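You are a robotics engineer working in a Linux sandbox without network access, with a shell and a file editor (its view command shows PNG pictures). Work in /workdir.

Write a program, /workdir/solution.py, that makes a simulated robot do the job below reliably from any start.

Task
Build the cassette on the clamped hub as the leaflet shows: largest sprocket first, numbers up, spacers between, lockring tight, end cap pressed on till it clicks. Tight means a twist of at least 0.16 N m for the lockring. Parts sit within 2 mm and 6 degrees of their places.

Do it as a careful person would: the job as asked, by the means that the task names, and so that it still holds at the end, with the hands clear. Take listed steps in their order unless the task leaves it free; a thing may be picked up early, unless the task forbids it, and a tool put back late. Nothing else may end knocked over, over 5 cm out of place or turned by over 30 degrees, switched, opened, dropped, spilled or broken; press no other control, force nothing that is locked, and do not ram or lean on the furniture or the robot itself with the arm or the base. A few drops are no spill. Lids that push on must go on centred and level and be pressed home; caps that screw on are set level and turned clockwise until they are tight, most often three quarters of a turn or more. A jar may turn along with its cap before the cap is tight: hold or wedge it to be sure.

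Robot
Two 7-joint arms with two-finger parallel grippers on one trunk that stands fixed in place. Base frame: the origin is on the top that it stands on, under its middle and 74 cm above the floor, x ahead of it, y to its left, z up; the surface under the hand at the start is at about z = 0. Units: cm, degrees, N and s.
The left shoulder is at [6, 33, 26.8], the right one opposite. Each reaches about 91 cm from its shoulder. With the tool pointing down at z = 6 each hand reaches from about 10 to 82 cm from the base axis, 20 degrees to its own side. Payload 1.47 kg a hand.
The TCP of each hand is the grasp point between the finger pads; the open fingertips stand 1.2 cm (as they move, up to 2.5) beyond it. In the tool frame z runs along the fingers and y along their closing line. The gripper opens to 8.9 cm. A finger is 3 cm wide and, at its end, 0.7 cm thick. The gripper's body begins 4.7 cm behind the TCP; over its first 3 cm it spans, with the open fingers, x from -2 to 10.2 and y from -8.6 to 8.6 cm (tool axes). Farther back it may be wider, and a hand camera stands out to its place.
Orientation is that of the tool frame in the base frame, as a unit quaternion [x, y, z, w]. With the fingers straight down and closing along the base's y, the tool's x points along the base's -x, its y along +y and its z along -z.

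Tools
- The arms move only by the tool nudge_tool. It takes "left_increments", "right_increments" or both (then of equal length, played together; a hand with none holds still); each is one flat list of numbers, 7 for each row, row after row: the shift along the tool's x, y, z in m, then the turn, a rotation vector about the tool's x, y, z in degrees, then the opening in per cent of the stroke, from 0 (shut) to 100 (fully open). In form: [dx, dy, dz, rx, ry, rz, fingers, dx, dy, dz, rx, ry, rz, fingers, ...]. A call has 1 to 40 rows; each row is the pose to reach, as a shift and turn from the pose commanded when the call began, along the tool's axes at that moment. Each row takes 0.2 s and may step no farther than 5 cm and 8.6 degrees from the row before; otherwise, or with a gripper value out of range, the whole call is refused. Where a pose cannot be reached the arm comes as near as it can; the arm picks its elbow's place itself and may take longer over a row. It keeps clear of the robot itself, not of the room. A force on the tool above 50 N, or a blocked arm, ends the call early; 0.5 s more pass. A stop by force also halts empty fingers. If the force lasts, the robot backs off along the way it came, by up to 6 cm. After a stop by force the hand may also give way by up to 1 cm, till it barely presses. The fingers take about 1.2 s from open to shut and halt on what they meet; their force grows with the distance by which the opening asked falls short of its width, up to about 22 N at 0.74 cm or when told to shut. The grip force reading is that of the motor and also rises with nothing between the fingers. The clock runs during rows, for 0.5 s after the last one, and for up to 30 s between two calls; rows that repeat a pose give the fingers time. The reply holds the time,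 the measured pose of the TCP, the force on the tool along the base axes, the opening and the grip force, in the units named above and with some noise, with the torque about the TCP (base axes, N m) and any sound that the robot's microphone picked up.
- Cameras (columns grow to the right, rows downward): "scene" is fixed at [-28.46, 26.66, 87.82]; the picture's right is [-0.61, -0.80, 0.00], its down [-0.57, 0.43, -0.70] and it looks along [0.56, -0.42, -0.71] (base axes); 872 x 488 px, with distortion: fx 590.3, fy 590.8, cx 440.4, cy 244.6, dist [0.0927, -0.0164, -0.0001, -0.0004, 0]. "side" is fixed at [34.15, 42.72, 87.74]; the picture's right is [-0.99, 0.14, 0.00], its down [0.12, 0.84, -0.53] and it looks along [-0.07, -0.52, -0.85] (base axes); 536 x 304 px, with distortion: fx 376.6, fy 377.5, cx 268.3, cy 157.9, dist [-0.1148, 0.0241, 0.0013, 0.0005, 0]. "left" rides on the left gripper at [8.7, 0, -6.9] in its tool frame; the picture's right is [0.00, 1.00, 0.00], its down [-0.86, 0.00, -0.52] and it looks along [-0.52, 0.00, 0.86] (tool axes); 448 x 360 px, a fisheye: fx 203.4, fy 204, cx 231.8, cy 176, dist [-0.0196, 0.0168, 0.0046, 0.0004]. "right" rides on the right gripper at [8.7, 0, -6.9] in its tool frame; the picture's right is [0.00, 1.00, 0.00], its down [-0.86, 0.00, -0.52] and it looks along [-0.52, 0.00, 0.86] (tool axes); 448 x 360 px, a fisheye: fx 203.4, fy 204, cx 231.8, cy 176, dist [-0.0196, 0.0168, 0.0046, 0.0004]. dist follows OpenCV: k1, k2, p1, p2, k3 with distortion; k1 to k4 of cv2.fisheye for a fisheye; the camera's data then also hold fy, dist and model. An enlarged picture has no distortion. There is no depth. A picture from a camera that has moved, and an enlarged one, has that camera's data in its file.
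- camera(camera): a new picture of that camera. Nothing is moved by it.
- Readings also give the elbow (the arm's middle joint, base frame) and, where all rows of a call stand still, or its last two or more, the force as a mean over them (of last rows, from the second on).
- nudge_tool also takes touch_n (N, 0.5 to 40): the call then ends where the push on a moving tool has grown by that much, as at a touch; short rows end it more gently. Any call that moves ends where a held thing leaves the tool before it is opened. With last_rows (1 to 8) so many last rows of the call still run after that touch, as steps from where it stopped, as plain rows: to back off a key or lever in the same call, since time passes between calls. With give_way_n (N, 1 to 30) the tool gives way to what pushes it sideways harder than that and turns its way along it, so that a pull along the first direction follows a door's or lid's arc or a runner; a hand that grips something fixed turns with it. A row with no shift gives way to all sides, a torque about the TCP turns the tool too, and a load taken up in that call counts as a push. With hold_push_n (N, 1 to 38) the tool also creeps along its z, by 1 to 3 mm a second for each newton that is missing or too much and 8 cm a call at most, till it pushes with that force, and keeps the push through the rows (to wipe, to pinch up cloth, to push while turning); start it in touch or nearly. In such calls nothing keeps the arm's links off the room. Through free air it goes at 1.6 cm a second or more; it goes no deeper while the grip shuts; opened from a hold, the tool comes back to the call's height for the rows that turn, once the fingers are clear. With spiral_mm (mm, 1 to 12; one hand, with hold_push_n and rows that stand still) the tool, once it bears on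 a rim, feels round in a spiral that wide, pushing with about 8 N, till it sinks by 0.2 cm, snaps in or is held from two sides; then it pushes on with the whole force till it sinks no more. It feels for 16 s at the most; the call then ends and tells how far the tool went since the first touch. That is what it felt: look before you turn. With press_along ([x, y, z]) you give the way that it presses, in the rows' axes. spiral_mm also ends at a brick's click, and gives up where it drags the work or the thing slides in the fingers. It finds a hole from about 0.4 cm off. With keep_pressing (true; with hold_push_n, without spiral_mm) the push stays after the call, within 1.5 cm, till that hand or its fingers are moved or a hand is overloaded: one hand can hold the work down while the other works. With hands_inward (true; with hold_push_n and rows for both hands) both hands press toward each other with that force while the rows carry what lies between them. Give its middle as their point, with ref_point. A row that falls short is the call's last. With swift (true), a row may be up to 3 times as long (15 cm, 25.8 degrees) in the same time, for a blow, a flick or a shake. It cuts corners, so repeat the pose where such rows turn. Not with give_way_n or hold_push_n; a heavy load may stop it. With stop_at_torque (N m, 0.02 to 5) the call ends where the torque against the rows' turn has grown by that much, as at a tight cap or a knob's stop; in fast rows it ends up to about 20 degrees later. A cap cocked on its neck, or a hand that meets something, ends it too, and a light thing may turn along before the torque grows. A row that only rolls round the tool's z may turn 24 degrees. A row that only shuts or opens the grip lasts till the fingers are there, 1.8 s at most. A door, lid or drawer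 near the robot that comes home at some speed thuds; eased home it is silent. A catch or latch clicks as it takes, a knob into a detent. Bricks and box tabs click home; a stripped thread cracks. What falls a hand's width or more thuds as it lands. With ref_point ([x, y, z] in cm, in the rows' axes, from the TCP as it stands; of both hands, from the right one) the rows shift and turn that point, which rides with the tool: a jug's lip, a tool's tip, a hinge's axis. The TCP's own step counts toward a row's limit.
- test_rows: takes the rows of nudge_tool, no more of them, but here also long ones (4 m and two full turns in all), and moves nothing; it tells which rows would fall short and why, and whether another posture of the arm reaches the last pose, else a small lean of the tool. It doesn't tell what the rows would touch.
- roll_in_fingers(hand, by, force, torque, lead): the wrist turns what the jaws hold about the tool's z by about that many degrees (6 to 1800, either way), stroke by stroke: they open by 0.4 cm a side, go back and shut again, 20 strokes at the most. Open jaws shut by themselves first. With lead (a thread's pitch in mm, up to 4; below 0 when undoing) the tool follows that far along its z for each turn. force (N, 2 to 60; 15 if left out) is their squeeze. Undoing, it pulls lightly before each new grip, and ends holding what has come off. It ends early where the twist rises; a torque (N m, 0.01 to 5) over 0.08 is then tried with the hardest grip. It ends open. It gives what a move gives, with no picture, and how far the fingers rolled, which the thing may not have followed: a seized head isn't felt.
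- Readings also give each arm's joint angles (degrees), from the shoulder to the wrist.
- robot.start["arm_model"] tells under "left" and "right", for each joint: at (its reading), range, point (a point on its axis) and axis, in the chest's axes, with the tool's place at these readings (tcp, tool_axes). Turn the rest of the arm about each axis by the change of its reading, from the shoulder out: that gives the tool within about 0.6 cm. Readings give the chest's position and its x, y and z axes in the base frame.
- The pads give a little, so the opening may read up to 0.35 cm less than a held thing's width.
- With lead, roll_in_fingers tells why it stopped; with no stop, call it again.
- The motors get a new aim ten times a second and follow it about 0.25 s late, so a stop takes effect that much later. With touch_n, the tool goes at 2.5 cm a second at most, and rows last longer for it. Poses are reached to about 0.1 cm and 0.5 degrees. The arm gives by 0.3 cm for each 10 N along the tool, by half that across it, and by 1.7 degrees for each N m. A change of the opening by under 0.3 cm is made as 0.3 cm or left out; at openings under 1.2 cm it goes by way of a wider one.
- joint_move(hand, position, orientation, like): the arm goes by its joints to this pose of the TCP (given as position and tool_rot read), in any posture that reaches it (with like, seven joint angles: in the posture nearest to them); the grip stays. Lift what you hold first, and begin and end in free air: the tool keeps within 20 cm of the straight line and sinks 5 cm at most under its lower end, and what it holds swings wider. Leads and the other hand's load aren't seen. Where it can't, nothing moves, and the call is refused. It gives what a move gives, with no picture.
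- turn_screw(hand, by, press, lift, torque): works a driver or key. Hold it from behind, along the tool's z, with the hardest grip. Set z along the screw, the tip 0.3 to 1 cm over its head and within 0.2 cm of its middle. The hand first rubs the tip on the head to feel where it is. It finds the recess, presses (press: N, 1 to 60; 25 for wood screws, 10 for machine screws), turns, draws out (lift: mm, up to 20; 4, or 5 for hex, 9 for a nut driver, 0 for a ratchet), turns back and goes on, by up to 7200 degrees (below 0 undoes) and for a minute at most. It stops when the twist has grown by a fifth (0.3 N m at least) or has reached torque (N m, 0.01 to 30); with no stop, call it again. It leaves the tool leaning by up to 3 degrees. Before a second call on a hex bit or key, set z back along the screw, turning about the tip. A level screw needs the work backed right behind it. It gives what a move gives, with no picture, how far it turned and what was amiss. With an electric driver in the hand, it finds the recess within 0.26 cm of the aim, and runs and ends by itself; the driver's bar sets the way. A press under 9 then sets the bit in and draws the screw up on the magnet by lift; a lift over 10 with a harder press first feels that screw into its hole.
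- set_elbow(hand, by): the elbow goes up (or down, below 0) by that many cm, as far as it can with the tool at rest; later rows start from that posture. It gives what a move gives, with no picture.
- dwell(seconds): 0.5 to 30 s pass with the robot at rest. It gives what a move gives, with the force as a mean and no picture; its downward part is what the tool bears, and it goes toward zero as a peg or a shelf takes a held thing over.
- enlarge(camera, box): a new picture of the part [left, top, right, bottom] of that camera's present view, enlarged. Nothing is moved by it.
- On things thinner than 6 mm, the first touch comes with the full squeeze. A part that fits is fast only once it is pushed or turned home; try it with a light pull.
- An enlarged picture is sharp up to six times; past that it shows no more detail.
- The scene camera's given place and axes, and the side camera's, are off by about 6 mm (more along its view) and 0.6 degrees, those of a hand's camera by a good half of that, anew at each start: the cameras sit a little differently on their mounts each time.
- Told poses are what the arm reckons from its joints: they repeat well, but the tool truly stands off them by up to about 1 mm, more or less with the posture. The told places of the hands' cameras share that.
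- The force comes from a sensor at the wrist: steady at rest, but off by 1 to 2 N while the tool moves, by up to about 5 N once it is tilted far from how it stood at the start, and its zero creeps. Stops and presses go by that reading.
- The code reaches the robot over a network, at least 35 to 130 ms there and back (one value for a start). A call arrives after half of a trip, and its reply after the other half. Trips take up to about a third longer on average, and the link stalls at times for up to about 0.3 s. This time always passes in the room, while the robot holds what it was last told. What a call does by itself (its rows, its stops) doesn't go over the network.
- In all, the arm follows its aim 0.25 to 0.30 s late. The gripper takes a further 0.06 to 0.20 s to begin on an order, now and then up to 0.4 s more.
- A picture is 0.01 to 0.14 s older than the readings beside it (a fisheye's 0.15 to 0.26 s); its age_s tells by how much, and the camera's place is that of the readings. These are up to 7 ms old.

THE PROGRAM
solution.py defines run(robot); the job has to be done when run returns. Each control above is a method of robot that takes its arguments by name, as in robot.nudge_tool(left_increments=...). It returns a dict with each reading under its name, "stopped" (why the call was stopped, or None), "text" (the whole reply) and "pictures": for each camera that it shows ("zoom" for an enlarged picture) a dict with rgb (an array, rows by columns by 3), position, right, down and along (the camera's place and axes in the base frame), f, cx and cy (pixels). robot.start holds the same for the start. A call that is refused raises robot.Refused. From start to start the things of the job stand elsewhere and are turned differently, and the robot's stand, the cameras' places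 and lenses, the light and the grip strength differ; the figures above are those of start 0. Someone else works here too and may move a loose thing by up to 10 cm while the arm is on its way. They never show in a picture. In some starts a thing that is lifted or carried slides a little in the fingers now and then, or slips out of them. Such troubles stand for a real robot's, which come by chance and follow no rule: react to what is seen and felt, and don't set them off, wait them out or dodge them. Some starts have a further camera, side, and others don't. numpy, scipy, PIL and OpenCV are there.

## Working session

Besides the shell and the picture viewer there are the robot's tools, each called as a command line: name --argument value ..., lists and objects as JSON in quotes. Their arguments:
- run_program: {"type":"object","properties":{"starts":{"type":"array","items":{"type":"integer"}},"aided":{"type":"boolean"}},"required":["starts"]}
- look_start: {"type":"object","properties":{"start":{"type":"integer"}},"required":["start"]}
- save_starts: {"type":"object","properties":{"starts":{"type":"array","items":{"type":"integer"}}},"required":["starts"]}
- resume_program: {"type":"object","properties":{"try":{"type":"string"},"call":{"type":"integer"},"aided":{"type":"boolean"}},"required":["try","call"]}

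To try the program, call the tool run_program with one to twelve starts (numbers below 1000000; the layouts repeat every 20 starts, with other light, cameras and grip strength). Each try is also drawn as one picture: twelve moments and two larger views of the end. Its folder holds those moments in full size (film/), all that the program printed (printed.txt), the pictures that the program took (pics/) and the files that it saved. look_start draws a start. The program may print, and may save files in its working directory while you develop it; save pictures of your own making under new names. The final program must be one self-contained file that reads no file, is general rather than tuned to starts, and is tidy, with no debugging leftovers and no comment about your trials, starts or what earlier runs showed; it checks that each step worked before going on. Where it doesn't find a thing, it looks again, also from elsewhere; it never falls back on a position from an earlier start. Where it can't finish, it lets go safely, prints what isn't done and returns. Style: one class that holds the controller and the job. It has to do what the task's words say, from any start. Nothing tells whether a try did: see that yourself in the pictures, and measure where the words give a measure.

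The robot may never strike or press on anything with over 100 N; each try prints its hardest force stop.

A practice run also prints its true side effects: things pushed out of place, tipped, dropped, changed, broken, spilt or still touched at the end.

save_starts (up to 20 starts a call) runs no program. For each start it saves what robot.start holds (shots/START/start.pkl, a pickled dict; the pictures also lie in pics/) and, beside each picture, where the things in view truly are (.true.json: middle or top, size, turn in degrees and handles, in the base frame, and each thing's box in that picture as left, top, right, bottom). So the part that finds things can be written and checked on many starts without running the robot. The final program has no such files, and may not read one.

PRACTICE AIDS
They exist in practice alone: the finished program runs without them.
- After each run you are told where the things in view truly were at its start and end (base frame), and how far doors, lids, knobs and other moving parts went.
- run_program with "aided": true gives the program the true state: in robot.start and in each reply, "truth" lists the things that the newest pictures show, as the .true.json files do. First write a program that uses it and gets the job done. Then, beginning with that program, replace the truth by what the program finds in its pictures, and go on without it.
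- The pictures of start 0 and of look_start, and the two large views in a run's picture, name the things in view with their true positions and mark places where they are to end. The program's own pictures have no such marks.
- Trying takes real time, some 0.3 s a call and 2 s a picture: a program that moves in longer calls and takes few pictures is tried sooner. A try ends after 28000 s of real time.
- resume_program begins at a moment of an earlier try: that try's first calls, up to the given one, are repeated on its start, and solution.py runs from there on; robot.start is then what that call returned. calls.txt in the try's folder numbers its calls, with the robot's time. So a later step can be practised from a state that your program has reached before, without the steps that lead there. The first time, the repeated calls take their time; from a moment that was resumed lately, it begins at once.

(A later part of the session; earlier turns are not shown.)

View /workdir/v/a.png

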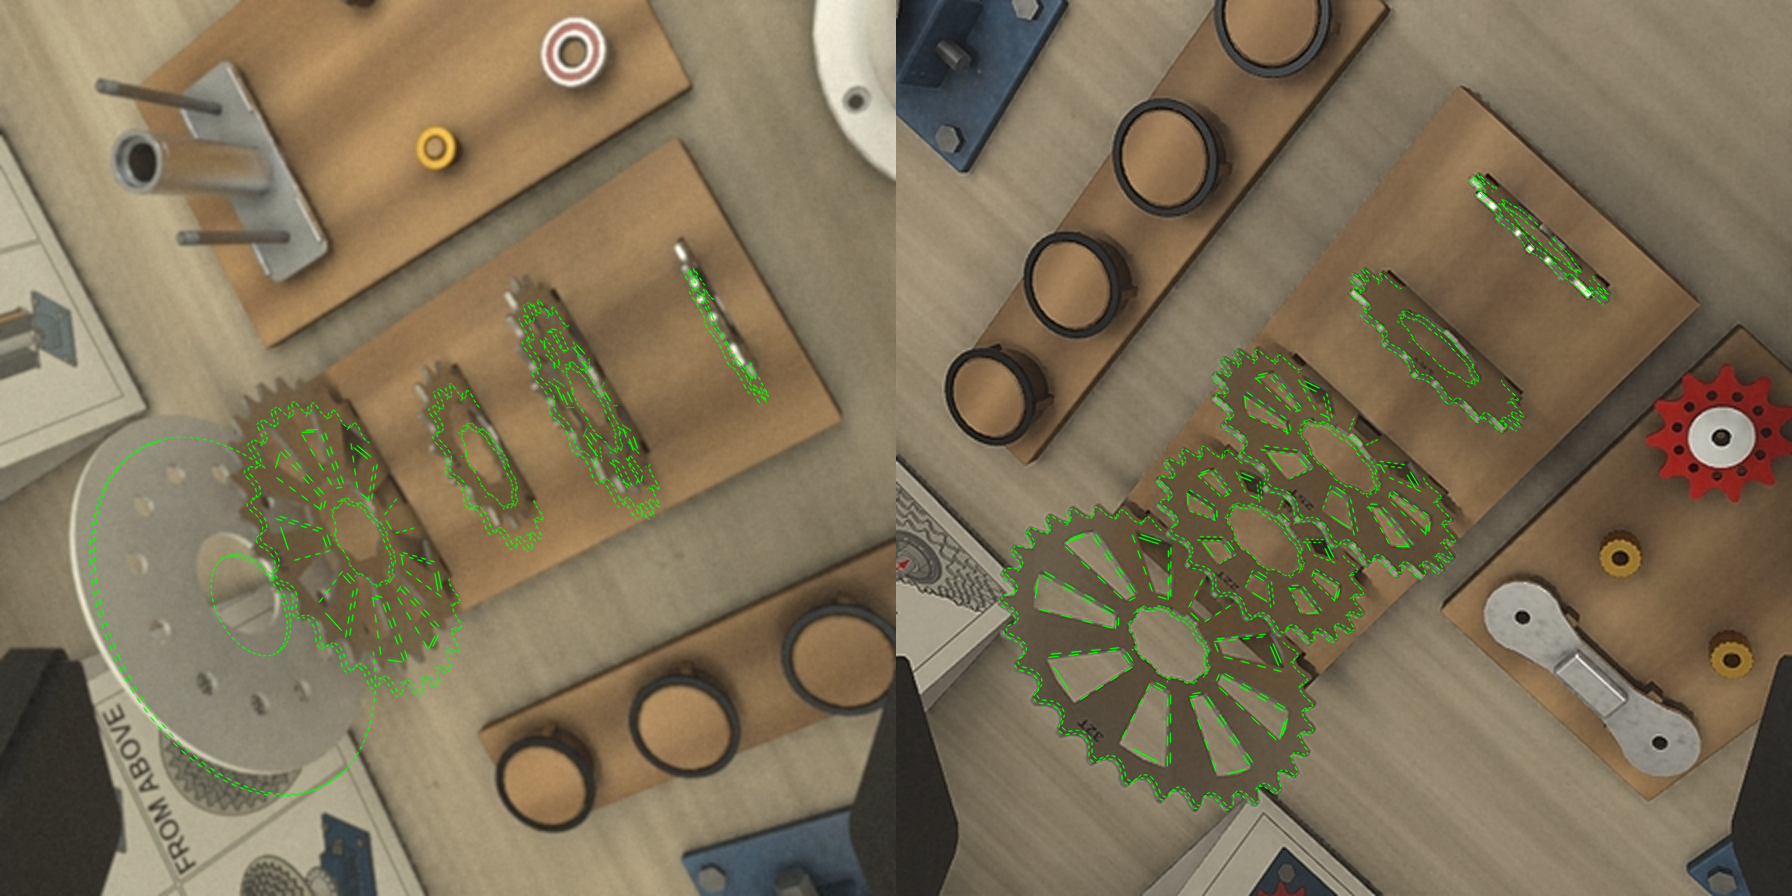

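```bash
cd /workdir; ls; ls src dev runs | head -100; wc -l src/*.py; cat mk.sh
```

```text
__pycache__
dev
last.sh
mk.sh
mont.py
pics
runs
shots
solution.py
src
start0
tools_dump.py
v
dev:
a1.py
a10.py
a2.py
a3.py
a4.py
a5.py
a6.py
a7.py
a8.py
a9.py
cam.py
core1.py
e1.py
e2.py
e3.py
ex.py
kin0.py
lib0.py
mk_true.py
off.py
sol.py
t1.py
t2.py
t3.py
t4.py
t5.py
t6.py
t7.py
true.py
x1.py

runs:
002_start0
003_start0
004_start0
005_start0
006_start0
007_start0
008_start0
009_start0
010_start0
011_start0
012_start0
013_start0
014_start0
014_start16
014_start3
014_start4

src:
p0_head.py
p0b_parts.py
p1_util.py
p1b_shapes.py
p2_init.py
p3_arm.py
p4_move.py
p5_pic.py
p6_fit.py
p7_find.py
   40 src/p0_head.py
   12 src/p0b_parts.py
   33 src/p1_util.py
   56 src/p1b_shapes.py
   36 src/p2_init.py
  155 src/p3_arm.py
   76 src/p4_move.py
   50 src/p5_pic.py
   66 src/p6_fit.py
   67 src/p7_find.py
  591 total
#!/bin/bash
cd /workdir; cat src/p*.py > dev/sol.py; cat dev/sol.py "$@" > solution.py; python3 -m py_compile solution.py
```

```bash
cd /workdir; cat src/p0_head.py src/p0b_parts.py src/p1_util.py src/p1b_shapes.py src/p2_init.py src/p3_arm.py
```

```text
"""Builds a nine-speed cassette on a clamped hub.

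Sprockets are pinched by their faces and fed onto the splines from the side while the other hand's camera watches
from above. Spacers, lockring and end cap are taken by their rims and lined up with the carrying hand's own camera.
Lengths are in cm and angles in degrees; a pose is a pair (position, rotation matrix) in the base frame.
"""
import cv2
import numpy as np
from scipy.optimize import least_squares, linear_sum_assignment
from scipy.spatial.transform import Rotation

HANDS = ("left", "right")
OTHER = {"left": "right", "right": "left"}
UP = np.array([0.0, 0.0, 1.0])
STROKE = 8.9

# The right arm with all joints at zero, from the foot of its column; the left arm is its mirror image.
FOOT = np.array([6.0, -33.0, 0.0])
JOINT_POINTS = [(0, 0, 26.8), (0, 0, 26.8), (0, 0, 56.1), (5.25, 0, 56.1), (-2.5, 0, 90.35), (-2.5, 0, 90.35),
                (-10.1, 0, 100.05)]
JOINT_AXES = [(0, 0, 1), (0, 1, 0)] * 3 + [(0, 0, 1)]
JOINT_RANGE = np.array([(-175, 175), (-116, 118), (-175, 175), (-3, 181), (-175, 175), (-95, 178), (-175, 175)], float)
ZERO_TCP = (-10.1, 0, 115.03)
ZERO_TOOL = np.diag([-1.0, -1.0, 1.0])
REST = np.array([-35, -40, 0, 115, 0, 105, 0], float)
CAMERA_PLACE = np.array([8.7, 0.0, -6.9])
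CAMERA_AXES = np.array([[0, 1, 0], [-0.8555, 0, -0.5178], [-0.5178, 0, 0.8555]]).T

# Balls that wrap the robot: (link, x, y, z, radius) for an arm, (x, y, z, radius) for a gripper and the mast.
ARM_BALLS = np.array([
    (0, 0, 0, 0.5, 6.4), (0, 0, 0, 7, 5.2), (0, 0, 0, 14, 5.2), (1, 0, 0, 21, 5.3), (1, 0, -1, 27, 5.8),
    (2, 0, 8.5, 26.8, 5.6), (2, 0, 9, 33, 5.2), (2, 0, 6, 39.5, 5.2), (2, 0, 0.5, 42.5, 5.2), (3, 0, 0, 49, 4.9),
    (3, 5.25, 0.5, 56.1, 5.2), (4, 5.25, -8, 56.1, 5), (4, 1, -8.5, 61.5, 4.8), (4, -2.5, -6, 67, 4.8),
    (4, -2.5, -0.5, 69, 4.8), (5, -2.5, 0, 75, 4.4), (5, -2.5, -2, 81, 4.4), (5, -2.5, -7, 84.5, 4.2),
    (5, -2.5, -7, 90.35, 4.4), (6, -2.5, 0.5, 90.35, 4.5), (6, -10.1, 0, 89, 4.5), (6, -10.1, 0, 95, 4.3)])
GRIPPER_BALLS = np.array([(0, 0, -15.5, 4.3), (0, 0, -11.5, 4.4), (0, 2.2, -7.6, 3.3), (0, -2.2, -7.6, 3.3),
                          (9.1, 0, -8.2, 2.1), (5.5, 0, -10.5, 1.2), (-4.2, 0, -10, 2.7)])
MAST_BALLS = np.array([(0, 0, 2, 4.8), (3.5, 0, 8.5, 3.2), (-1, 0, 8.5, 3.4), (-8, 0, 8.5, 3.4), (-18, 0, 74, 5),
                       (-19, 0, 82, 7), (-15, 0, 90, 9)] + [(1.24 - 0.26 * z, 0, z, 2.8) for z in range(13, 70, 4)])

# The plates in their order: teeth (0 for the spoke guard) and outer radius.
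PLATES = [(0, 7.1)] + [(n, 0.635 / np.sin(np.pi / n) + 0.22) for n in (32, 28, 25, 22, 20, 18, 16, 14, 12)]
PLATE_THICK, SPLINE_PITCH = 0.18, 40
RACK_HALF, RACK_TOP, SLOT_FLOOR, SLOT_PITCH = (11.55, 5.65), 2.0, 0.6, 4.83
SPACER_RADIUS, SPACER_BORE, SPACER_THICK, PEG_TOP = 2.1, 1.72, 0.255, 2.85
FLANGE_RADIUS, FLANGE_TOP, SHOULDER_TOP, BODY_TOP, AXLE_TOP = 3.1, 10.3, 10.6, 14.6, 16.2

# Mixes of the logarithms of red, green and blue.
GREY = np.array([1, 1, 1], np.float32) / 3
BLUE = np.array([-1, 0, 1], np.float32)
RED = np.array([1, -0.5, -0.5], np.float32)
EITHER = np.array([GREY, BLUE])

def unit(v):
    return np.asarray(v, float) / np.linalg.norm(v, axis=-1, keepdims=True)


def heading(angle):
    """Level unit vectors at these angles from the base's x axis."""
    a = np.radians(angle)
    return np.stack([np.cos(a), np.sin(a), 0 * a], -1)


def turn(axis, angle):
    return Rotation.from_rotvec(np.asarray(axis, float) * angle, degrees=True).as_matrix()


def tool_frame(along, closing):
    """The tool's axes for fingers that point this way and close along that line."""
    return np.column_stack([np.cross(closing, along), closing, along])


def wrap(angle, period):
    return (angle + period / 2) % period - period / 2


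def finger_reach(width):
    """How far the fingertips stand beyond the TCP at this opening."""
    return np.sqrt(30.25 - (width / 2 - 0.89) ** 2) - 2.99


def level(xy, z):
    return np.array([xy[0], xy[1], z], float)


def outline(points):
    """A closed line as short strokes. Each stroke has the darker side on its left, seen from above."""
    return np.stack([points, np.roll(points, -1, 0)], 1)


def circle(middle, radius, count=48):
    return outline(middle + radius * heading(np.arange(count) * 360 / count))


def sample(image, pixels):
    flat = np.asarray(pixels, np.float32).reshape(-1, 2)
    rows = -(-len(flat) // 4096)
    grid = np.resize(flat, (rows, 4096, 2)) if rows > 1 else flat[None]
    values = cv2.remap(image, grid, None, cv2.INTER_LINEAR, borderValue=(np.nan,) * 4)
    return values.reshape(-1, *image.shape[2:])[:len(flat)].reshape(pixels.shape[:-1] + image.shape[2:])


def bore_shape():
    """A sprocket's splined bore, with a notch along x."""
    corners = [(-20, 1.623), (-9.7, 1.648), (-9.4, 1.774), (-3, 1.752), (3, 1.752), (9.4, 1.774), (9.7, 1.648)]
    angles, radii = np.transpose([(a + k, r) for k in range(0, 360, SPLINE_PITCH) for a, r in corners])
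    return outline(heading(angles) * radii[:, None])


def rim_shape(k):
    """The outer edge of a plate, with a gap between two teeth along y."""
    teeth, radius = PLATES[k]
    if not teeth:
        return circle(np.zeros(3), radius, 120)
    steps, drops = (0, 0.2, 0.3, 0.41, 0.59, 0.7, 0.8), (0.58, 0.48, 0.3, 0.03, 0.03, 0.3, 0.48)
    angles = 90 + 360 * (np.arange(teeth)[:, None] + steps).ravel() / teeth
    return outline(heading(angles) * (radius - np.tile(drops, teeth))[:, None])


def plate_shape(k):
    """All edges of a plate, each with the metal on its left."""
    teeth, radius = PLATES[k]
    holes = [bore_shape() if teeth else circle(np.zeros(3), 2.05)]
    if teeth >= 20:
        radii = np.linspace(2.25, radius - 1.17, 5)[:, None]
        holes += [outline(np.vstack([radii * heading(a - 10), radii[::-1] * heading(a + 10)]))
                  for a in range(0, 360, SPLINE_PITCH)]
    return np.vstack([rim_shape(k)] + [hole[:, ::-1] for hole in holes])


def rack_shape(x, y, yaw):
    corners = np.array([(1, -1, 0), (1, 1, 0), (-1, 1, 0), (-1, -1, 0), (1, -1, 0)]) * (*RACK_HALF, 0)
    points = np.vstack([np.linspace(a, b, 16, endpoint=False) for a, b in zip(corners, corners[1:])])
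    return outline(points @ turn(UP, yaw).T + [x, y, RACK_TOP])


def grid(half, step):
    ticks = np.arange(-half, half + step / 2, step)
    return np.stack([*np.meshgrid(ticks, ticks, indexing="ij"), np.zeros((len(ticks),) * 2)], -1)


class CassetteBuilder:
    def __init__(self, robot):
        self.robot = robot
        self.reading = robot.start
        self.rng = np.random.default_rng(1)
        self.aim = {hand: self.pose(hand) for hand in HANDS}
        self.opening = {hand: STROKE for hand in HANDS}
        self.load = {hand: np.zeros((0, 4)) for hand in HANDS}
        self.mount = {hand: np.zeros(6) for hand in HANDS}
        self.hub = None
        self.racked = {}
        self.stacked = 0
        self.boxes = self.room(np.array([26.0, 0, 0]), clutter=17)

    def log(self, *items):  #DBG
        print(f"[{self.reading['t']:.0f}]", *[np.round(i, 2).tolist() if isinstance(i, (np.ndarray, float, np.floating)) else i for i in items], file=open("log.txt", "a"))  #DBG

    @staticmethod
    def room(hub, clutter=3.0):
        """Boxes round the bench top, the leaflets that lean behind the hub, the wall and the kits to both sides."""
        lean, square = turn([0, 1, 0], 33), np.eye(3)
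        return [(hub + [0, 0, -40], square, np.array([150, 150, 40])),
                (hub + [10, 0, 0], square, np.array([26, 150, clutter])),
                (hub + [14, 0, 0] + lean @ [10, 0, 15], lean, np.array([10, 150, 15])),
                (hub + [41, 0, 50], square, np.array([8, 150, 60])),
                (hub + [3, -46, 0], square, np.array([10, 14, 11])),
                (hub + [3, 50, 0], square, np.array([10, 14, 8]))]

    def drums(self):
        """Cylinders round the hub, its stack and the racked plates: (middle, axis, radius, half height)."""
        drums = [(middle, face, PLATES[k][1], 0.1) for k, (middle, face) in self.racked.items()]
        if self.hub is not None:
            drums += [(level(self.hub, 8.0), UP, 1.8, 8.0), (level(self.hub, 5.5), UP, 7.1 if self.stacked else 3.3, 5.5)]
            drums += [(level(self.hub, 12.0), UP, 4.5, 0.8)] * (self.stacked > 6)
        return drums

    # ------------------------------------------------------------------ arm model and planning

    @staticmethod
    def mirrored(hand, points):
        return (np.asarray(points, float) + FOOT) * [1, -1 if hand == "left" else 1, 1]

    def chain(self, hand, q):
        """Rotation and shift of every link, and the joints' axes at zero, for a batch of postures."""
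        points = self.mirrored(hand, JOINT_POINTS)
        axes = np.array(JOINT_AXES, float) * [1, 1, -1 if hand == "left" else 1]
        cross = np.cross(np.eye(3), axes[:, None])
        a = np.radians(np.atleast_2d(q))[..., None, None]
        own = np.eye(3) + np.sin(a) * cross + (1 - np.cos(a)) * (cross @ cross)
        own_shift = points[..., None] - own @ points[..., None]
        rot, shift = np.tile(np.eye(3), (len(a), 8, 1, 1)), np.zeros((len(a), 8, 3))
        for j in range(7):
            shift[:, j + 1] = shift[:, j] + (rot[:, j] @ own_shift[:, j])[..., 0]
            rot[:, j + 1] = rot[:, j] @ own[:, j]
        return rot, shift, points, axes

    def forward(self, hand, q):
        rot, shift, _, _ = self.chain(hand, q)
        return rot[:, 7] @ self.mirrored(hand, ZERO_TCP) + shift[:, 7], rot[:, 7] @ ZERO_TOOL

    def inverse(self, hand, p, axes, q, steps):
        """Damped least squares from a batch of postures; gives the postures and which of them reach their pose."""
        for _ in range(steps):
            rot, shift, points, hinges = self.chain(hand, q)
            tcp = rot[:, 7] @ self.mirrored(hand, ZERO_TCP) + shift[:, 7]
            twist = Rotation.from_matrix(axes @ ZERO_TOOL @ rot[:, 7].transpose(0, 2, 1)).as_rotvec()
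            error = np.hstack([(p - tcp) / 30, twist])
            if np.abs(error).max() < 1e-5:
                break
            hinge = (rot[:, :7] @ hinges[..., None])[..., 0]
            lever = tcp[:, None] - (rot[:, :7] @ points[..., None])[..., 0] - shift[:, :7]
            jac = np.concatenate([np.cross(hinge, lever) / 30, hinge], 2)
            dq = np.degrees(jac @ np.linalg.solve(jac.transpose(0, 2, 1) @ jac + 1e-3 * np.eye(6), error[..., None]))
            q = q + dq[..., 0] / np.maximum(1, np.abs(dq).max(1) / 30)
            q = np.clip(q, JOINT_RANGE[:, 0] + 4, JOINT_RANGE[:, 1] - 4)
        return q, np.abs(error).max(1) < 1e-3

    def balls(self, hand, q, width=None):
        """Centres, radii and links of the balls round an arm; link 8 stands for the fingers and their load."""
        width = self.opening[hand] if width is None else width
        half, tip = width / 2, finger_reach(width)
        knuckles = [(0, s * (3.9 + 0.72 * half), -4.3 - 0.5 * half, 1.5) for s in (1, -1)]
        fingers = [(0, s * (half + y), tip - z, 1.55) for s in (1, -1) for y, z in ((1, 4.3), (0.4, 1.4))]
        tool = np.vstack([GRIPPER_BALLS, knuckles, fingers, self.load[hand]])
        link = np.r_[ARM_BALLS[:, 0], [7] * (len(GRIPPER_BALLS) + 2), [8] * (4 + len(self.load[hand]))].astype(int)
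        centres = np.vstack([self.mirrored(hand, ARM_BALLS[:, 1:4]),
                             self.mirrored(hand, ZERO_TCP) + tool[:, :3] @ ZERO_TOOL])
        rot, shift, _, _ = self.chain(hand, q)
        moved = (rot[:, np.minimum(link, 7)] @ centres[..., None])[..., 0] + shift[:, np.minimum(link, 7)]
        return moved, np.r_[ARM_BALLS[:, 4], tool[:, 3]], link

    def clearance(self, hand, q, width=None, at_work=False, other=None):
        """The least gap round the arm in each posture. At work, the fingers may come close to the parts."""
        centres, radii, link = self.balls(hand, q, width)
        theirs, their_radii, _ = self.balls(OTHER[hand], self.joints(OTHER[hand]) if other is None else other)
        fixed = np.vstack([MAST_BALLS, np.c_[theirs[0], their_radii]])
        c, r = centres[:, link >= 2], radii[link >= 2]
        apart = (c ** 2).sum(2)[..., None] + (fixed[:, :3] ** 2).sum(1) - 2 * c @ fixed[:, :3].T
        gap = (np.sqrt(np.maximum(apart, 0)) - r[:, None] - fixed[:, 3]).min((1, 2))
        i, j = np.nonzero(np.minimum(link, 7) - link[:, None] >= 3)
        gap = np.minimum(gap, (np.linalg.norm(centres[:, i] - centres[:, j], axis=2) - radii[i] - radii[j]).min(1))
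        gap = np.minimum(gap, centres[:, link >= 7, 0].min(1) + 15)
        if at_work:
            c, r = c[:, link[link >= 2] < 8], r[link[link >= 2] < 8]
        for middle, axes, half in self.boxes:
            out = np.abs((c - middle) @ axes) - half
            away = np.linalg.norm(np.maximum(out, 0), axis=2) + np.minimum(out.max(2), 0)
            gap = np.minimum(gap, (away - r).min(1))
        for middle, normal, radius, half in self.drums():
            along = (c - middle) @ normal
            across = np.sqrt(np.maximum(((c - middle) ** 2).sum(2) - along ** 2, 0))
            away = np.hypot(np.maximum(np.abs(along) - half, 0), np.maximum(across - radius, 0))
            gap = np.minimum(gap, (away - r).min(1))
        return gap

    def stations(self, hand, tracks, width=None, other=None, seeds=24, start=None):
        """Postures from which the tool can follow the poses of a track: (track, first posture, last posture, cost)."""
        index = np.repeat(np.arange(len(tracks)), seeds)
        q = self.rng.uniform([-120, -70, -120, 40, -170, 0, -170], [120, 90, 120, 170, 170, 150, 170], (len(index), 7))
        q[::seeds] = self.joints(hand) if start is None else start
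        first, cost = q, np.zeros((len(index), 3))
        for k in range(len(tracks[0])):
            p, axes = (np.array([track[k][n] for track in tracks])[index] for n in (0, 1))
            new, fine = self.inverse(hand, p, axes, q, 10 if k else 40)
            first = first if k else new
            swing = np.abs(new - q).max(1) * (k > 0)
            fine &= swing < 50
            index, first, q, cost, swing = index[fine], first[fine], new[fine], cost[fine], swing[fine]
            if not len(q):
                break
            gap = self.clearance(hand, q, width, k > 0, other)
            room = np.minimum(q - JOINT_RANGE[:, 0], JOINT_RANGE[:, 1] - q).min(1)
            cost = np.maximum(cost, np.c_[60 * (3 - gap), 10 * (20 - room), 5 * (swing - 20)])
            index, first, q, cost = (a[gap > 0.3] for a in (index, first, q, cost))
            if not len(q):
                break
        return index, first, q, cost.sum(1)

    @staticmethod
    def between(q0, q1, step=3):
        return q0 + np.linspace(0, 1, int(np.abs(q1 - q0).max() / step) + 2)[:, None] * (q1 - q0)

    def route(self, hand, start, goal, margin):
        """Postures that lead from start to goal on straight joint paths, found by growing two random trees."""
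        need = np.minimum(margin, self.clearance(hand, [start, goal]) - 0.2)

        def free(a, b):
            for step in (12, 3):
                q = self.between(a, b, step)
                near = [n + np.abs(q - end).max(1) / 15 for n, end in zip(need, (start, goal))]
                if (self.clearance(hand, q) < np.minimum(margin, np.minimum(*near))).any():
                    return False
            return True

        def samples(count, spread):
            q = start + self.rng.uniform(0, 1, (count, 1)) * (goal - start) + self.rng.normal(0, 1, (count, 7)) * spread
            return np.clip(q, JOINT_RANGE[:, 0] + 8, JOINT_RANGE[:, 1] - 8)

        if free(start, goal):
            return [goal]
        vias = samples(400, self.rng.uniform(6, 40, (400, 1)))
        vias = vias[self.clearance(hand, vias) > margin]
        for via in vias[np.argsort(np.linalg.norm(vias - start, axis=1) + np.linalg.norm(vias - goal, axis=1))[:100]]:
            if free(start, via) and free(via, goal):
                return [via, goal]
        trees = [[[start]], [[goal]]]
        for n in range(1200):
            aim = samples(1, 25 + n / 20)[0]
            mine = min(trees[n % 2], key=lambda branch: np.linalg.norm(branch[-1] - aim))
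            tip = mine[-1] + (aim - mine[-1]) * min(1, self.rng.uniform(8, 35) / np.abs(aim - mine[-1]).max())
            if not free(mine[-1], tip):
                continue
            trees[n % 2].append(mine + [tip])
            theirs = min(trees[1 - n % 2], key=lambda branch: np.linalg.norm(branch[-1] - tip))
            if free(tip, theirs[-1]):
                path = (mine + [tip] + theirs[::-1])[::-1 if n % 2 else 1]
                short, i = [], 0
                while i < len(path) - 1:
                    i = next(j for j in range(len(path) - 1, i, -1) if j == i + 1 or free(path[i], path[j]))
                    short.append(path[i])
                return short
        return None

    def hops(self, hand, q0, q1):
        """Splits a straight joint path into pieces that joint_move follows as they are."""
        p = self.forward(hand, self.between(q0, q1))[0]
        straight = np.linspace(p[0], p[-1], len(p))
        if p[:, 2].min() > min(p[0, 2], p[-1, 2]) - 3.5 and np.linalg.norm(p - straight, axis=1).max() < 16:
            return [q1]
        return self.hops(hand, q0, (q0 + q1) / 2) + self.hops(hand, (q0 + q1) / 2, q1)
```

```bash
cd /workdir; cat src/p4_move.py src/p5_pic.py src/p6_fit.py src/p7_find.py
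```

```text
    # ------------------------------------------------------------------ motion

    def joints(self, hand):
        return np.array(self.reading[hand + "_joint angles"], float)

    def pose(self, hand):
        return (np.array(self.reading[hand + "_position"], float),
                Rotation.from_quat(self.reading[hand + "_tool_rot"]).as_matrix())

    def width(self, hand):
        return self.reading[hand + "_gripper_width"]

    def travel(self, hand, goal):
        """Takes the arm to a posture through free air."""
        for margin in (2.5, 3.5, 1.5, 4.5, 1.0):
            try:
                for via in self.route(hand, self.joints(hand), goal, margin) or []:
                    for q in self.hops(hand, self.joints(hand), via):
                        p, axes = (a[0] for a in self.forward(hand, q))
                        self.reading = self.robot.joint_move(
                            hand=hand, position=p.tolist(), like=q.tolist(),
                            orientation=Rotation.from_matrix(axes).as_quat().tolist())
                        self.log('jm', hand, p, q, 'dq', np.abs(self.joints(hand) - q).max(), self.reading['stopped'])  #DBG
                        self.aim[hand] = self.pose(hand) if self.reading["stopped"] else (p, axes)
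                    if via is goal and np.linalg.norm(self.pose(hand)[0] - p) < 0.6:
                        return
            except self.robot.Refused:
                self.log('REFUSED', hand, q)  #DBG
                continue
        raise RuntimeError(f"the {hand} arm found no free way")

    def go(self, hand, tracks, extra=None, width=None):
        """Takes the arm to the start of the track that suits it best, and tells which track that is."""
        index, first, _, cost = self.stations(hand, tracks, width)
        if not len(index):
            raise RuntimeError(f"the {hand} arm cannot get to its work")
        cost = cost + 0.5 * np.linalg.norm(first - self.joints(hand), axis=1)
        best = np.argmin(cost if extra is None else cost + np.asarray(extra)[index])
        self.travel(hand, first[best])
        return index[best]

    def park(self, hand):
        goal = np.r_[REST[:6], np.clip(self.joints(hand)[6], -120, 120)]
        if np.abs(self.joints(hand) - goal)[:6].max() > 8:
            self.travel(hand, goal)

    def glide(self, hand, poses, opening=None, step=3.5, spin=7.0, rest=1, **options):
        """Moves the tool straight through these poses; tells whether it got to the last one."""
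        if opening is not None:
            self.opening[hand] = opening
        p0, axes0 = self.aim[hand]
        way = [self.aim[hand]]
        for p, axes in poses:
            last_p, last_axes = way[-1]
            twist = Rotation.from_matrix(axes @ last_axes.T).as_rotvec(degrees=True)
            count = int(max(1, np.ceil(np.linalg.norm(p - last_p) / step), np.ceil(np.linalg.norm(twist) / spin)))
            way += [(last_p + (p - last_p) * k / count, turn(twist, k / count) @ last_axes) for k in range(1, count + 1)]
        way = way[1:] + way[-1:] * rest
        rows = [np.r_[(p - p0) @ axes0 / 100, Rotation.from_matrix(axes0.T @ axes).as_rotvec(degrees=True),
                      np.clip(100 * self.opening[hand] / STROKE, 0, 100)] for p, axes in way[:40]]
        self.reading = self.robot.nudge_tool(**{hand + "_increments": np.ravel(rows).tolist()}, **options)
        reached = self.pose(hand)[0]
        self.log('glide', hand, way[-1][0], 'err', reached - way[-1][0], np.degrees(Rotation.from_matrix(self.pose(hand)[1] @ way[-1][1].T).magnitude()), 'w', self.width(hand), 'F', self.reading[hand + '_ft_force'], (self.reading['stopped'] or '')[:70], [l for l in self.reading['text'].split('\n') if 'reach' in l or 'sound' in l or 'heard' in l])  #DBG
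        if self.reading["stopped"] or "out of reach" in self.reading["text"] or "hold_push_n" in options:
            self.aim[hand] = reached, self.pose(hand)[1]
            return False
        self.aim[hand] = way[:40][-1]
        return len(way) <= 40 or self.glide(hand, poses[-1:], None, step, spin, rest, **options)

    def shift(self, hand, by, **options):
        p, axes = self.aim[hand]
        return self.glide(hand, [(p + by, axes)], **options)

    def grip(self, hand, opening):
        self.shift(hand, np.zeros(3), opening=opening, rest=0)

    # ------------------------------------------------------------------ pictures

    @staticmethod
    def camera_pose(eye, target, bearing):
        """The tool pose that puts a hand's camera at eye, aimed at target, with the fingers toward this bearing."""
        along = unit(target - eye)
        right = unit(np.cross(heading(bearing), along))
        axes = np.column_stack([right, np.cross(along, right), along]) @ CAMERA_AXES.T
        return eye - axes @ CAMERA_PLACE, axes

    def look(self, hand, eye, target, bearings=range(0, 360, 20)):
        """Brings a hand's camera to eye, aimed at target; gives the bearing that it took."""
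        bearings = list(bearings)
        return bearings[self.go(hand, [[self.camera_pose(eye, target, b)] for b in bearings])]

    def snap(self, hand, target, radius):
        """An enlarged picture of everything within this radius of the target."""
        lens = self.robot.start["pictures"][hand]
        p, axes = self.pose(hand)
        local = ((target - p) @ axes - CAMERA_PLACE) @ CAMERA_AXES
        off_axis = np.arctan2(np.hypot(*local[:2]), local[2])
        half = np.clip(lens["f"] * np.arctan(radius / np.linalg.norm(local)), 37, 150)
        middle = [lens["cx"], lens["cy"]] + lens["f"] * off_axis * unit(local[:2] + 1e-9)
        middle = np.clip(middle, half, np.array(lens["rgb"].shape[1::-1]) - half - 1)
        box = [int(v) for v in np.r_[middle - half, middle + half]]
        return self.develop(hand, self.robot.enlarge(camera=hand, box=box)["pictures"]["zoom"])

    @staticmethod
    def develop(hand, shot):
        rgb = cv2.GaussianBlur(np.asarray(shot["rgb"], np.float32), (0, 0), 0.7)
        axes = Rotation.from_matrix(np.column_stack([shot["right"], shot["down"], shot["along"]])).as_matrix()
        return {"hand": hand, "tone": np.log(rgb + 10), "place": np.array(shot["position"], float), "axes": axes,
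                "f": shot["f"], "centre": np.array([shot["cx"], shot["cy"]], float)}

    def camera(self, picture, mount=None):
        """The place and axes of a picture's camera, with the error of its mount taken out."""
        mount = self.mount[picture["hand"]] if mount is None else mount
        return picture["place"] + picture["axes"] @ mount[:3], picture["axes"] @ turn(mount[3:], 1)

    def project(self, picture, points, mount=None):
        place, axes = self.camera(picture, mount)
        local = (points - place) @ axes
        return local[..., :2] / np.maximum(local[..., 2:], 0.1) * picture["f"] + picture["centre"]

    def on_level(self, picture, pixel, z):
        """Where the sight line through a pixel meets the level z."""
        place, axes = self.camera(picture)
        ray = axes @ np.r_[(pixel - picture["centre"]) / picture["f"], 1]
        return place + ray * (z - place[2]) / ray[2]

    def plan_view(self, picture, middle, half, step):
        """The picture redrawn on the level through middle: the base-frame points of its cells and their tones."""
        points = middle + grid(half, step)
        return points, sample(picture["tone"], self.project(picture, points))

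    @staticmethod
    def peaks(points, score, floor, apart):
        """The best-scoring points above floor, best first and no two of them nearer than apart."""
        score, found = np.nan_to_num(score, nan=-np.inf), []
        while score.max() > floor and len(found) < 20:
            found.append(points.reshape(-1, 3)[score.argmax()])
            score = np.where(np.linalg.norm(points - found[-1], axis=-1) < apart, -np.inf, score)
        return found

    def strokes(self, picture, shape):
        """The middles of a shape's strokes in a picture and the unit vectors across them, toward the lighter side."""
        ends = self.project(picture, shape)
        run = unit(ends[..., 1, :] - ends[..., 0, :] + 1e-9)
        return ends.mean(-2), np.stack([-run[..., 1], run[..., 0]], -1)

    @staticmethod
    def contrast(picture, ahead, behind, mix):
        """The step in tone between two sets of pixels: signed for one mix, and by size for a pair of mixes."""
        step = np.nan_to_num(sample(picture["tone"], ahead) - sample(picture["tone"], behind)) @ np.transpose(mix)
        return step if np.ndim(mix) == 1 else np.linalg.norm(step, axis=-1)

    def support(self, picture, shapes, mix, blur=1.0):
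        """How well the picture's edges back each of these shapes, from 0 to 1."""
        middles, across = self.strokes(picture, shapes)
        step = self.contrast(picture, middles + blur * across, middles - blur * across, mix)
        return np.tanh(step / 0.25).mean(-1)

    def fit(self, picture, model, guess, mix, reach=4.0, faint=0.06):
        """Draws a model, a function from numbers to strokes, onto the nearest edges within reach pixels.

        Gives the numbers and the share of the strokes that lie on an edge.
        """
        values = np.array(guess, float)
        for span in (reach, reach * 0.6, 2.0, 1.5, 1.5):
            middles, across = self.strokes(picture, model(values))
            offsets = np.arange(-span - 0.5, span + 0.6, 0.25)
            line = middles[:, None] + offsets[:, None] * across[:, None]
            step = self.contrast(picture, line + 0.75 * across[:, None], line - 0.75 * across[:, None], mix)
            crest = (step[:, 1:-1] >= step[:, :-2]) & (step[:, 1:-1] > step[:, 2:])
            worth = crest * np.clip(step[:, 1:-1], 0, None) * np.exp(-0.5 * (offsets[1:-1] / span) ** 2)
            best, each = worth.argmax(1) + 1, np.arange(len(step))
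            before, top, after = (step[each, best + k] for k in (-1, 0, 1))
            miss = offsets[best] + np.clip(0.125 * (after - before) / np.maximum(2 * top - before - after, 1e-6), -1, 1)
            seen = (worth.max(1) > 0) & (top > faint)
            jac = np.stack([((self.strokes(picture, model(values + 0.01 * e))[0] - middles) * across).sum(1) / 0.01
                            for e in np.eye(len(values))], 1)
            change = np.zeros(len(values))
            for scale in (span, span / 2, span / 4, 0.4):
                weight = seen * np.clip(top, 0, 0.3) / (1 + ((miss - jac @ change) / scale) ** 2) ** 2
                normal = jac.T @ (jac * weight[:, None])
                change = np.linalg.solve(normal + 1e-3 * np.diag((jac ** 2).sum(0) + 1e-3), jac.T @ (weight * miss))
            values += change
        return values, float(np.mean(seen & (np.abs(miss - jac @ change) < 0.8)))

    def silhouette(self, picture, top, radius, height, count=48):
        """The outline of an upright cylinder: its upper rim on the far side and its lower rim on the near side."""
        shape = circle(top, radius, count)
        middles = shape.mean(1)
        near = ((middles - top) * (self.camera(picture)[0] - middles)).sum(1) > 0
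        return shape - near[:, None, None] * UP * height

    # ------------------------------------------------------------------ finding things

    def ring_model(self, picture, top):
        bore = circle(top, SPACER_BORE)[:, ::-1]
        return np.vstack([self.silhouette(picture, top, SPACER_RADIUS, SPACER_THICK), bore])

    def pegged_spacers(self, picture, around, half):
        """The top middles of the spacers that a picture shows on their pegs."""
        step = 0.15
        points, tone = self.plan_view(picture, level(around, PEG_TOP), half + 3, step)
        grey = np.nan_to_num(tone @ GREY, nan=float(np.nanmean(tone)))
        apart = np.hypot(*np.mgrid[-17:18, -17:18]) * step
        pattern = -np.exp(-0.5 * ((apart - (SPACER_RADIUS + SPACER_BORE) / 2) / 0.2) ** 2)
        score = cv2.matchTemplate(grey, pattern.astype(np.float32), cv2.TM_CCOEFF_NORMED)
        found = []
        for guess in self.peaks(points[17:-17, 17:-17], score, 0.5, 3.5):
            xy, share = self.fit(picture, lambda v: self.ring_model(picture, level(v, PEG_TOP)), guess[:2], GREY, 2.5)
            if share > 0.6:
                found.append(level(xy, PEG_TOP))
        return found

    def hub_model(self, picture, xy, rise=0.0, flange=True):
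        """The circles of the hub as seen from above; rise lifts them, to allow for the camera's height."""
        rings = [(0.855, 14.8, -1), (0.593, 16.1, 1), (0.5, AXLE_TOP, -1)] + [(FLANGE_RADIUS, FLANGE_TOP, -1)] * flange
        return np.vstack([circle(level(xy, z + rise), radius)[:, ::way] for radius, z, way in rings])

    def bare_hub(self, picture, guess, half):
        """The hub's axis and how much nearer it looks than it should, in a picture from above; None if not there."""
        spots = level(guess, 0) + grid(half, 0.1).reshape(-1, 3)
        flange = circle(UP * FLANGE_TOP, FLANGE_RADIUS)[:, ::-1]
        spot = spots[self.support(picture, flange + spots[:, None, None], GREY, 0.2 * picture["f"] / 24).argmax()]
        values, _ = self.fit(picture, lambda v: flange + v, spot, GREY, 10)
        values, share = self.fit(picture, lambda v: self.hub_model(picture, v, v[2]), values, GREY, 3)
        return values if share > 0.6 else None

    def spline_phase(self, picture, xy, rise):
        """The bearing of one of the hub's splines, from the bright spots that their ends make."""
        angles = np.arange(360)
        ring = np.array([1.63, 1.66])[:, None, None] * heading(angles) + level(xy, BODY_TOP + rise)
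        tone = (sample(picture["tone"], self.project(picture, ring)) @ GREY).mean(0)
        return np.angle(tone @ np.exp(2j * np.pi * angles / SPLINE_PITCH), deg=True) * SPLINE_PITCH / 360

    def rack_guesses(self, pictures):
        """Places and yaws of the wooden boards that may be racks, nearest to the hub first."""
        step = 0.3
        views = [self.plan_view(picture, level(self.hub, RACK_TOP), 51, step) for picture in pictures]
        blue = np.ma.masked_invalid([tone @ BLUE for _, tone in views])
        wood = np.clip((np.ma.median(blue, (1, 2))[:, None, None] - blue) / 0.25, 0, 1).mean(0).filled(0)
        yaws, scores = np.arange(-45, 46, 3), []
        for yaw in yaws:
            out = (np.abs(grid(14.4, step) @ turn(UP, yaw))[..., :2] - RACK_HALF).max(-1)
            inside, margin = out < 0, (out > 0.2) & (out < 1.2)
            scores.append(cv2.filter2D(wood.astype(np.float32), -1, inside / inside.sum() - margin / margin.sum()))
        points = np.dstack([views[0][0][..., :2], yaws[np.argmax(scores, 0)] / 1000])
        found = [p * [1, 1, 1000] for p in self.peaks(points, np.max(scores, 0), 0.35, 9)]
        return sorted(found, key=lambda p: np.linalg.norm(p[:2] - self.hub[:2]))

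    def racked_model(self, picture, k, foot, yaw):
        """The edges that show of a plate that stands in a slot with its numbered face toward this yaw."""
        face = heading(yaw)
        middle = level(foot, SLOT_FLOOR + PLATES[k][1])
        shape = plate_shape(k) @ np.array([-UP, np.cross(UP, face), face]) + middle
        sight = self.camera(picture)[0] - middle
        toward = face * np.sign(sight @ face) * PLATE_THICK / 2
        flank = np.cross(shape[:, 1] - shape[:, 0], face) @ sight > 0
        return np.vstack([shape + toward, shape[flank] - toward]), np.r_[shape, shape[flank]][:, :, 2].min(1) > RACK_TOP
```

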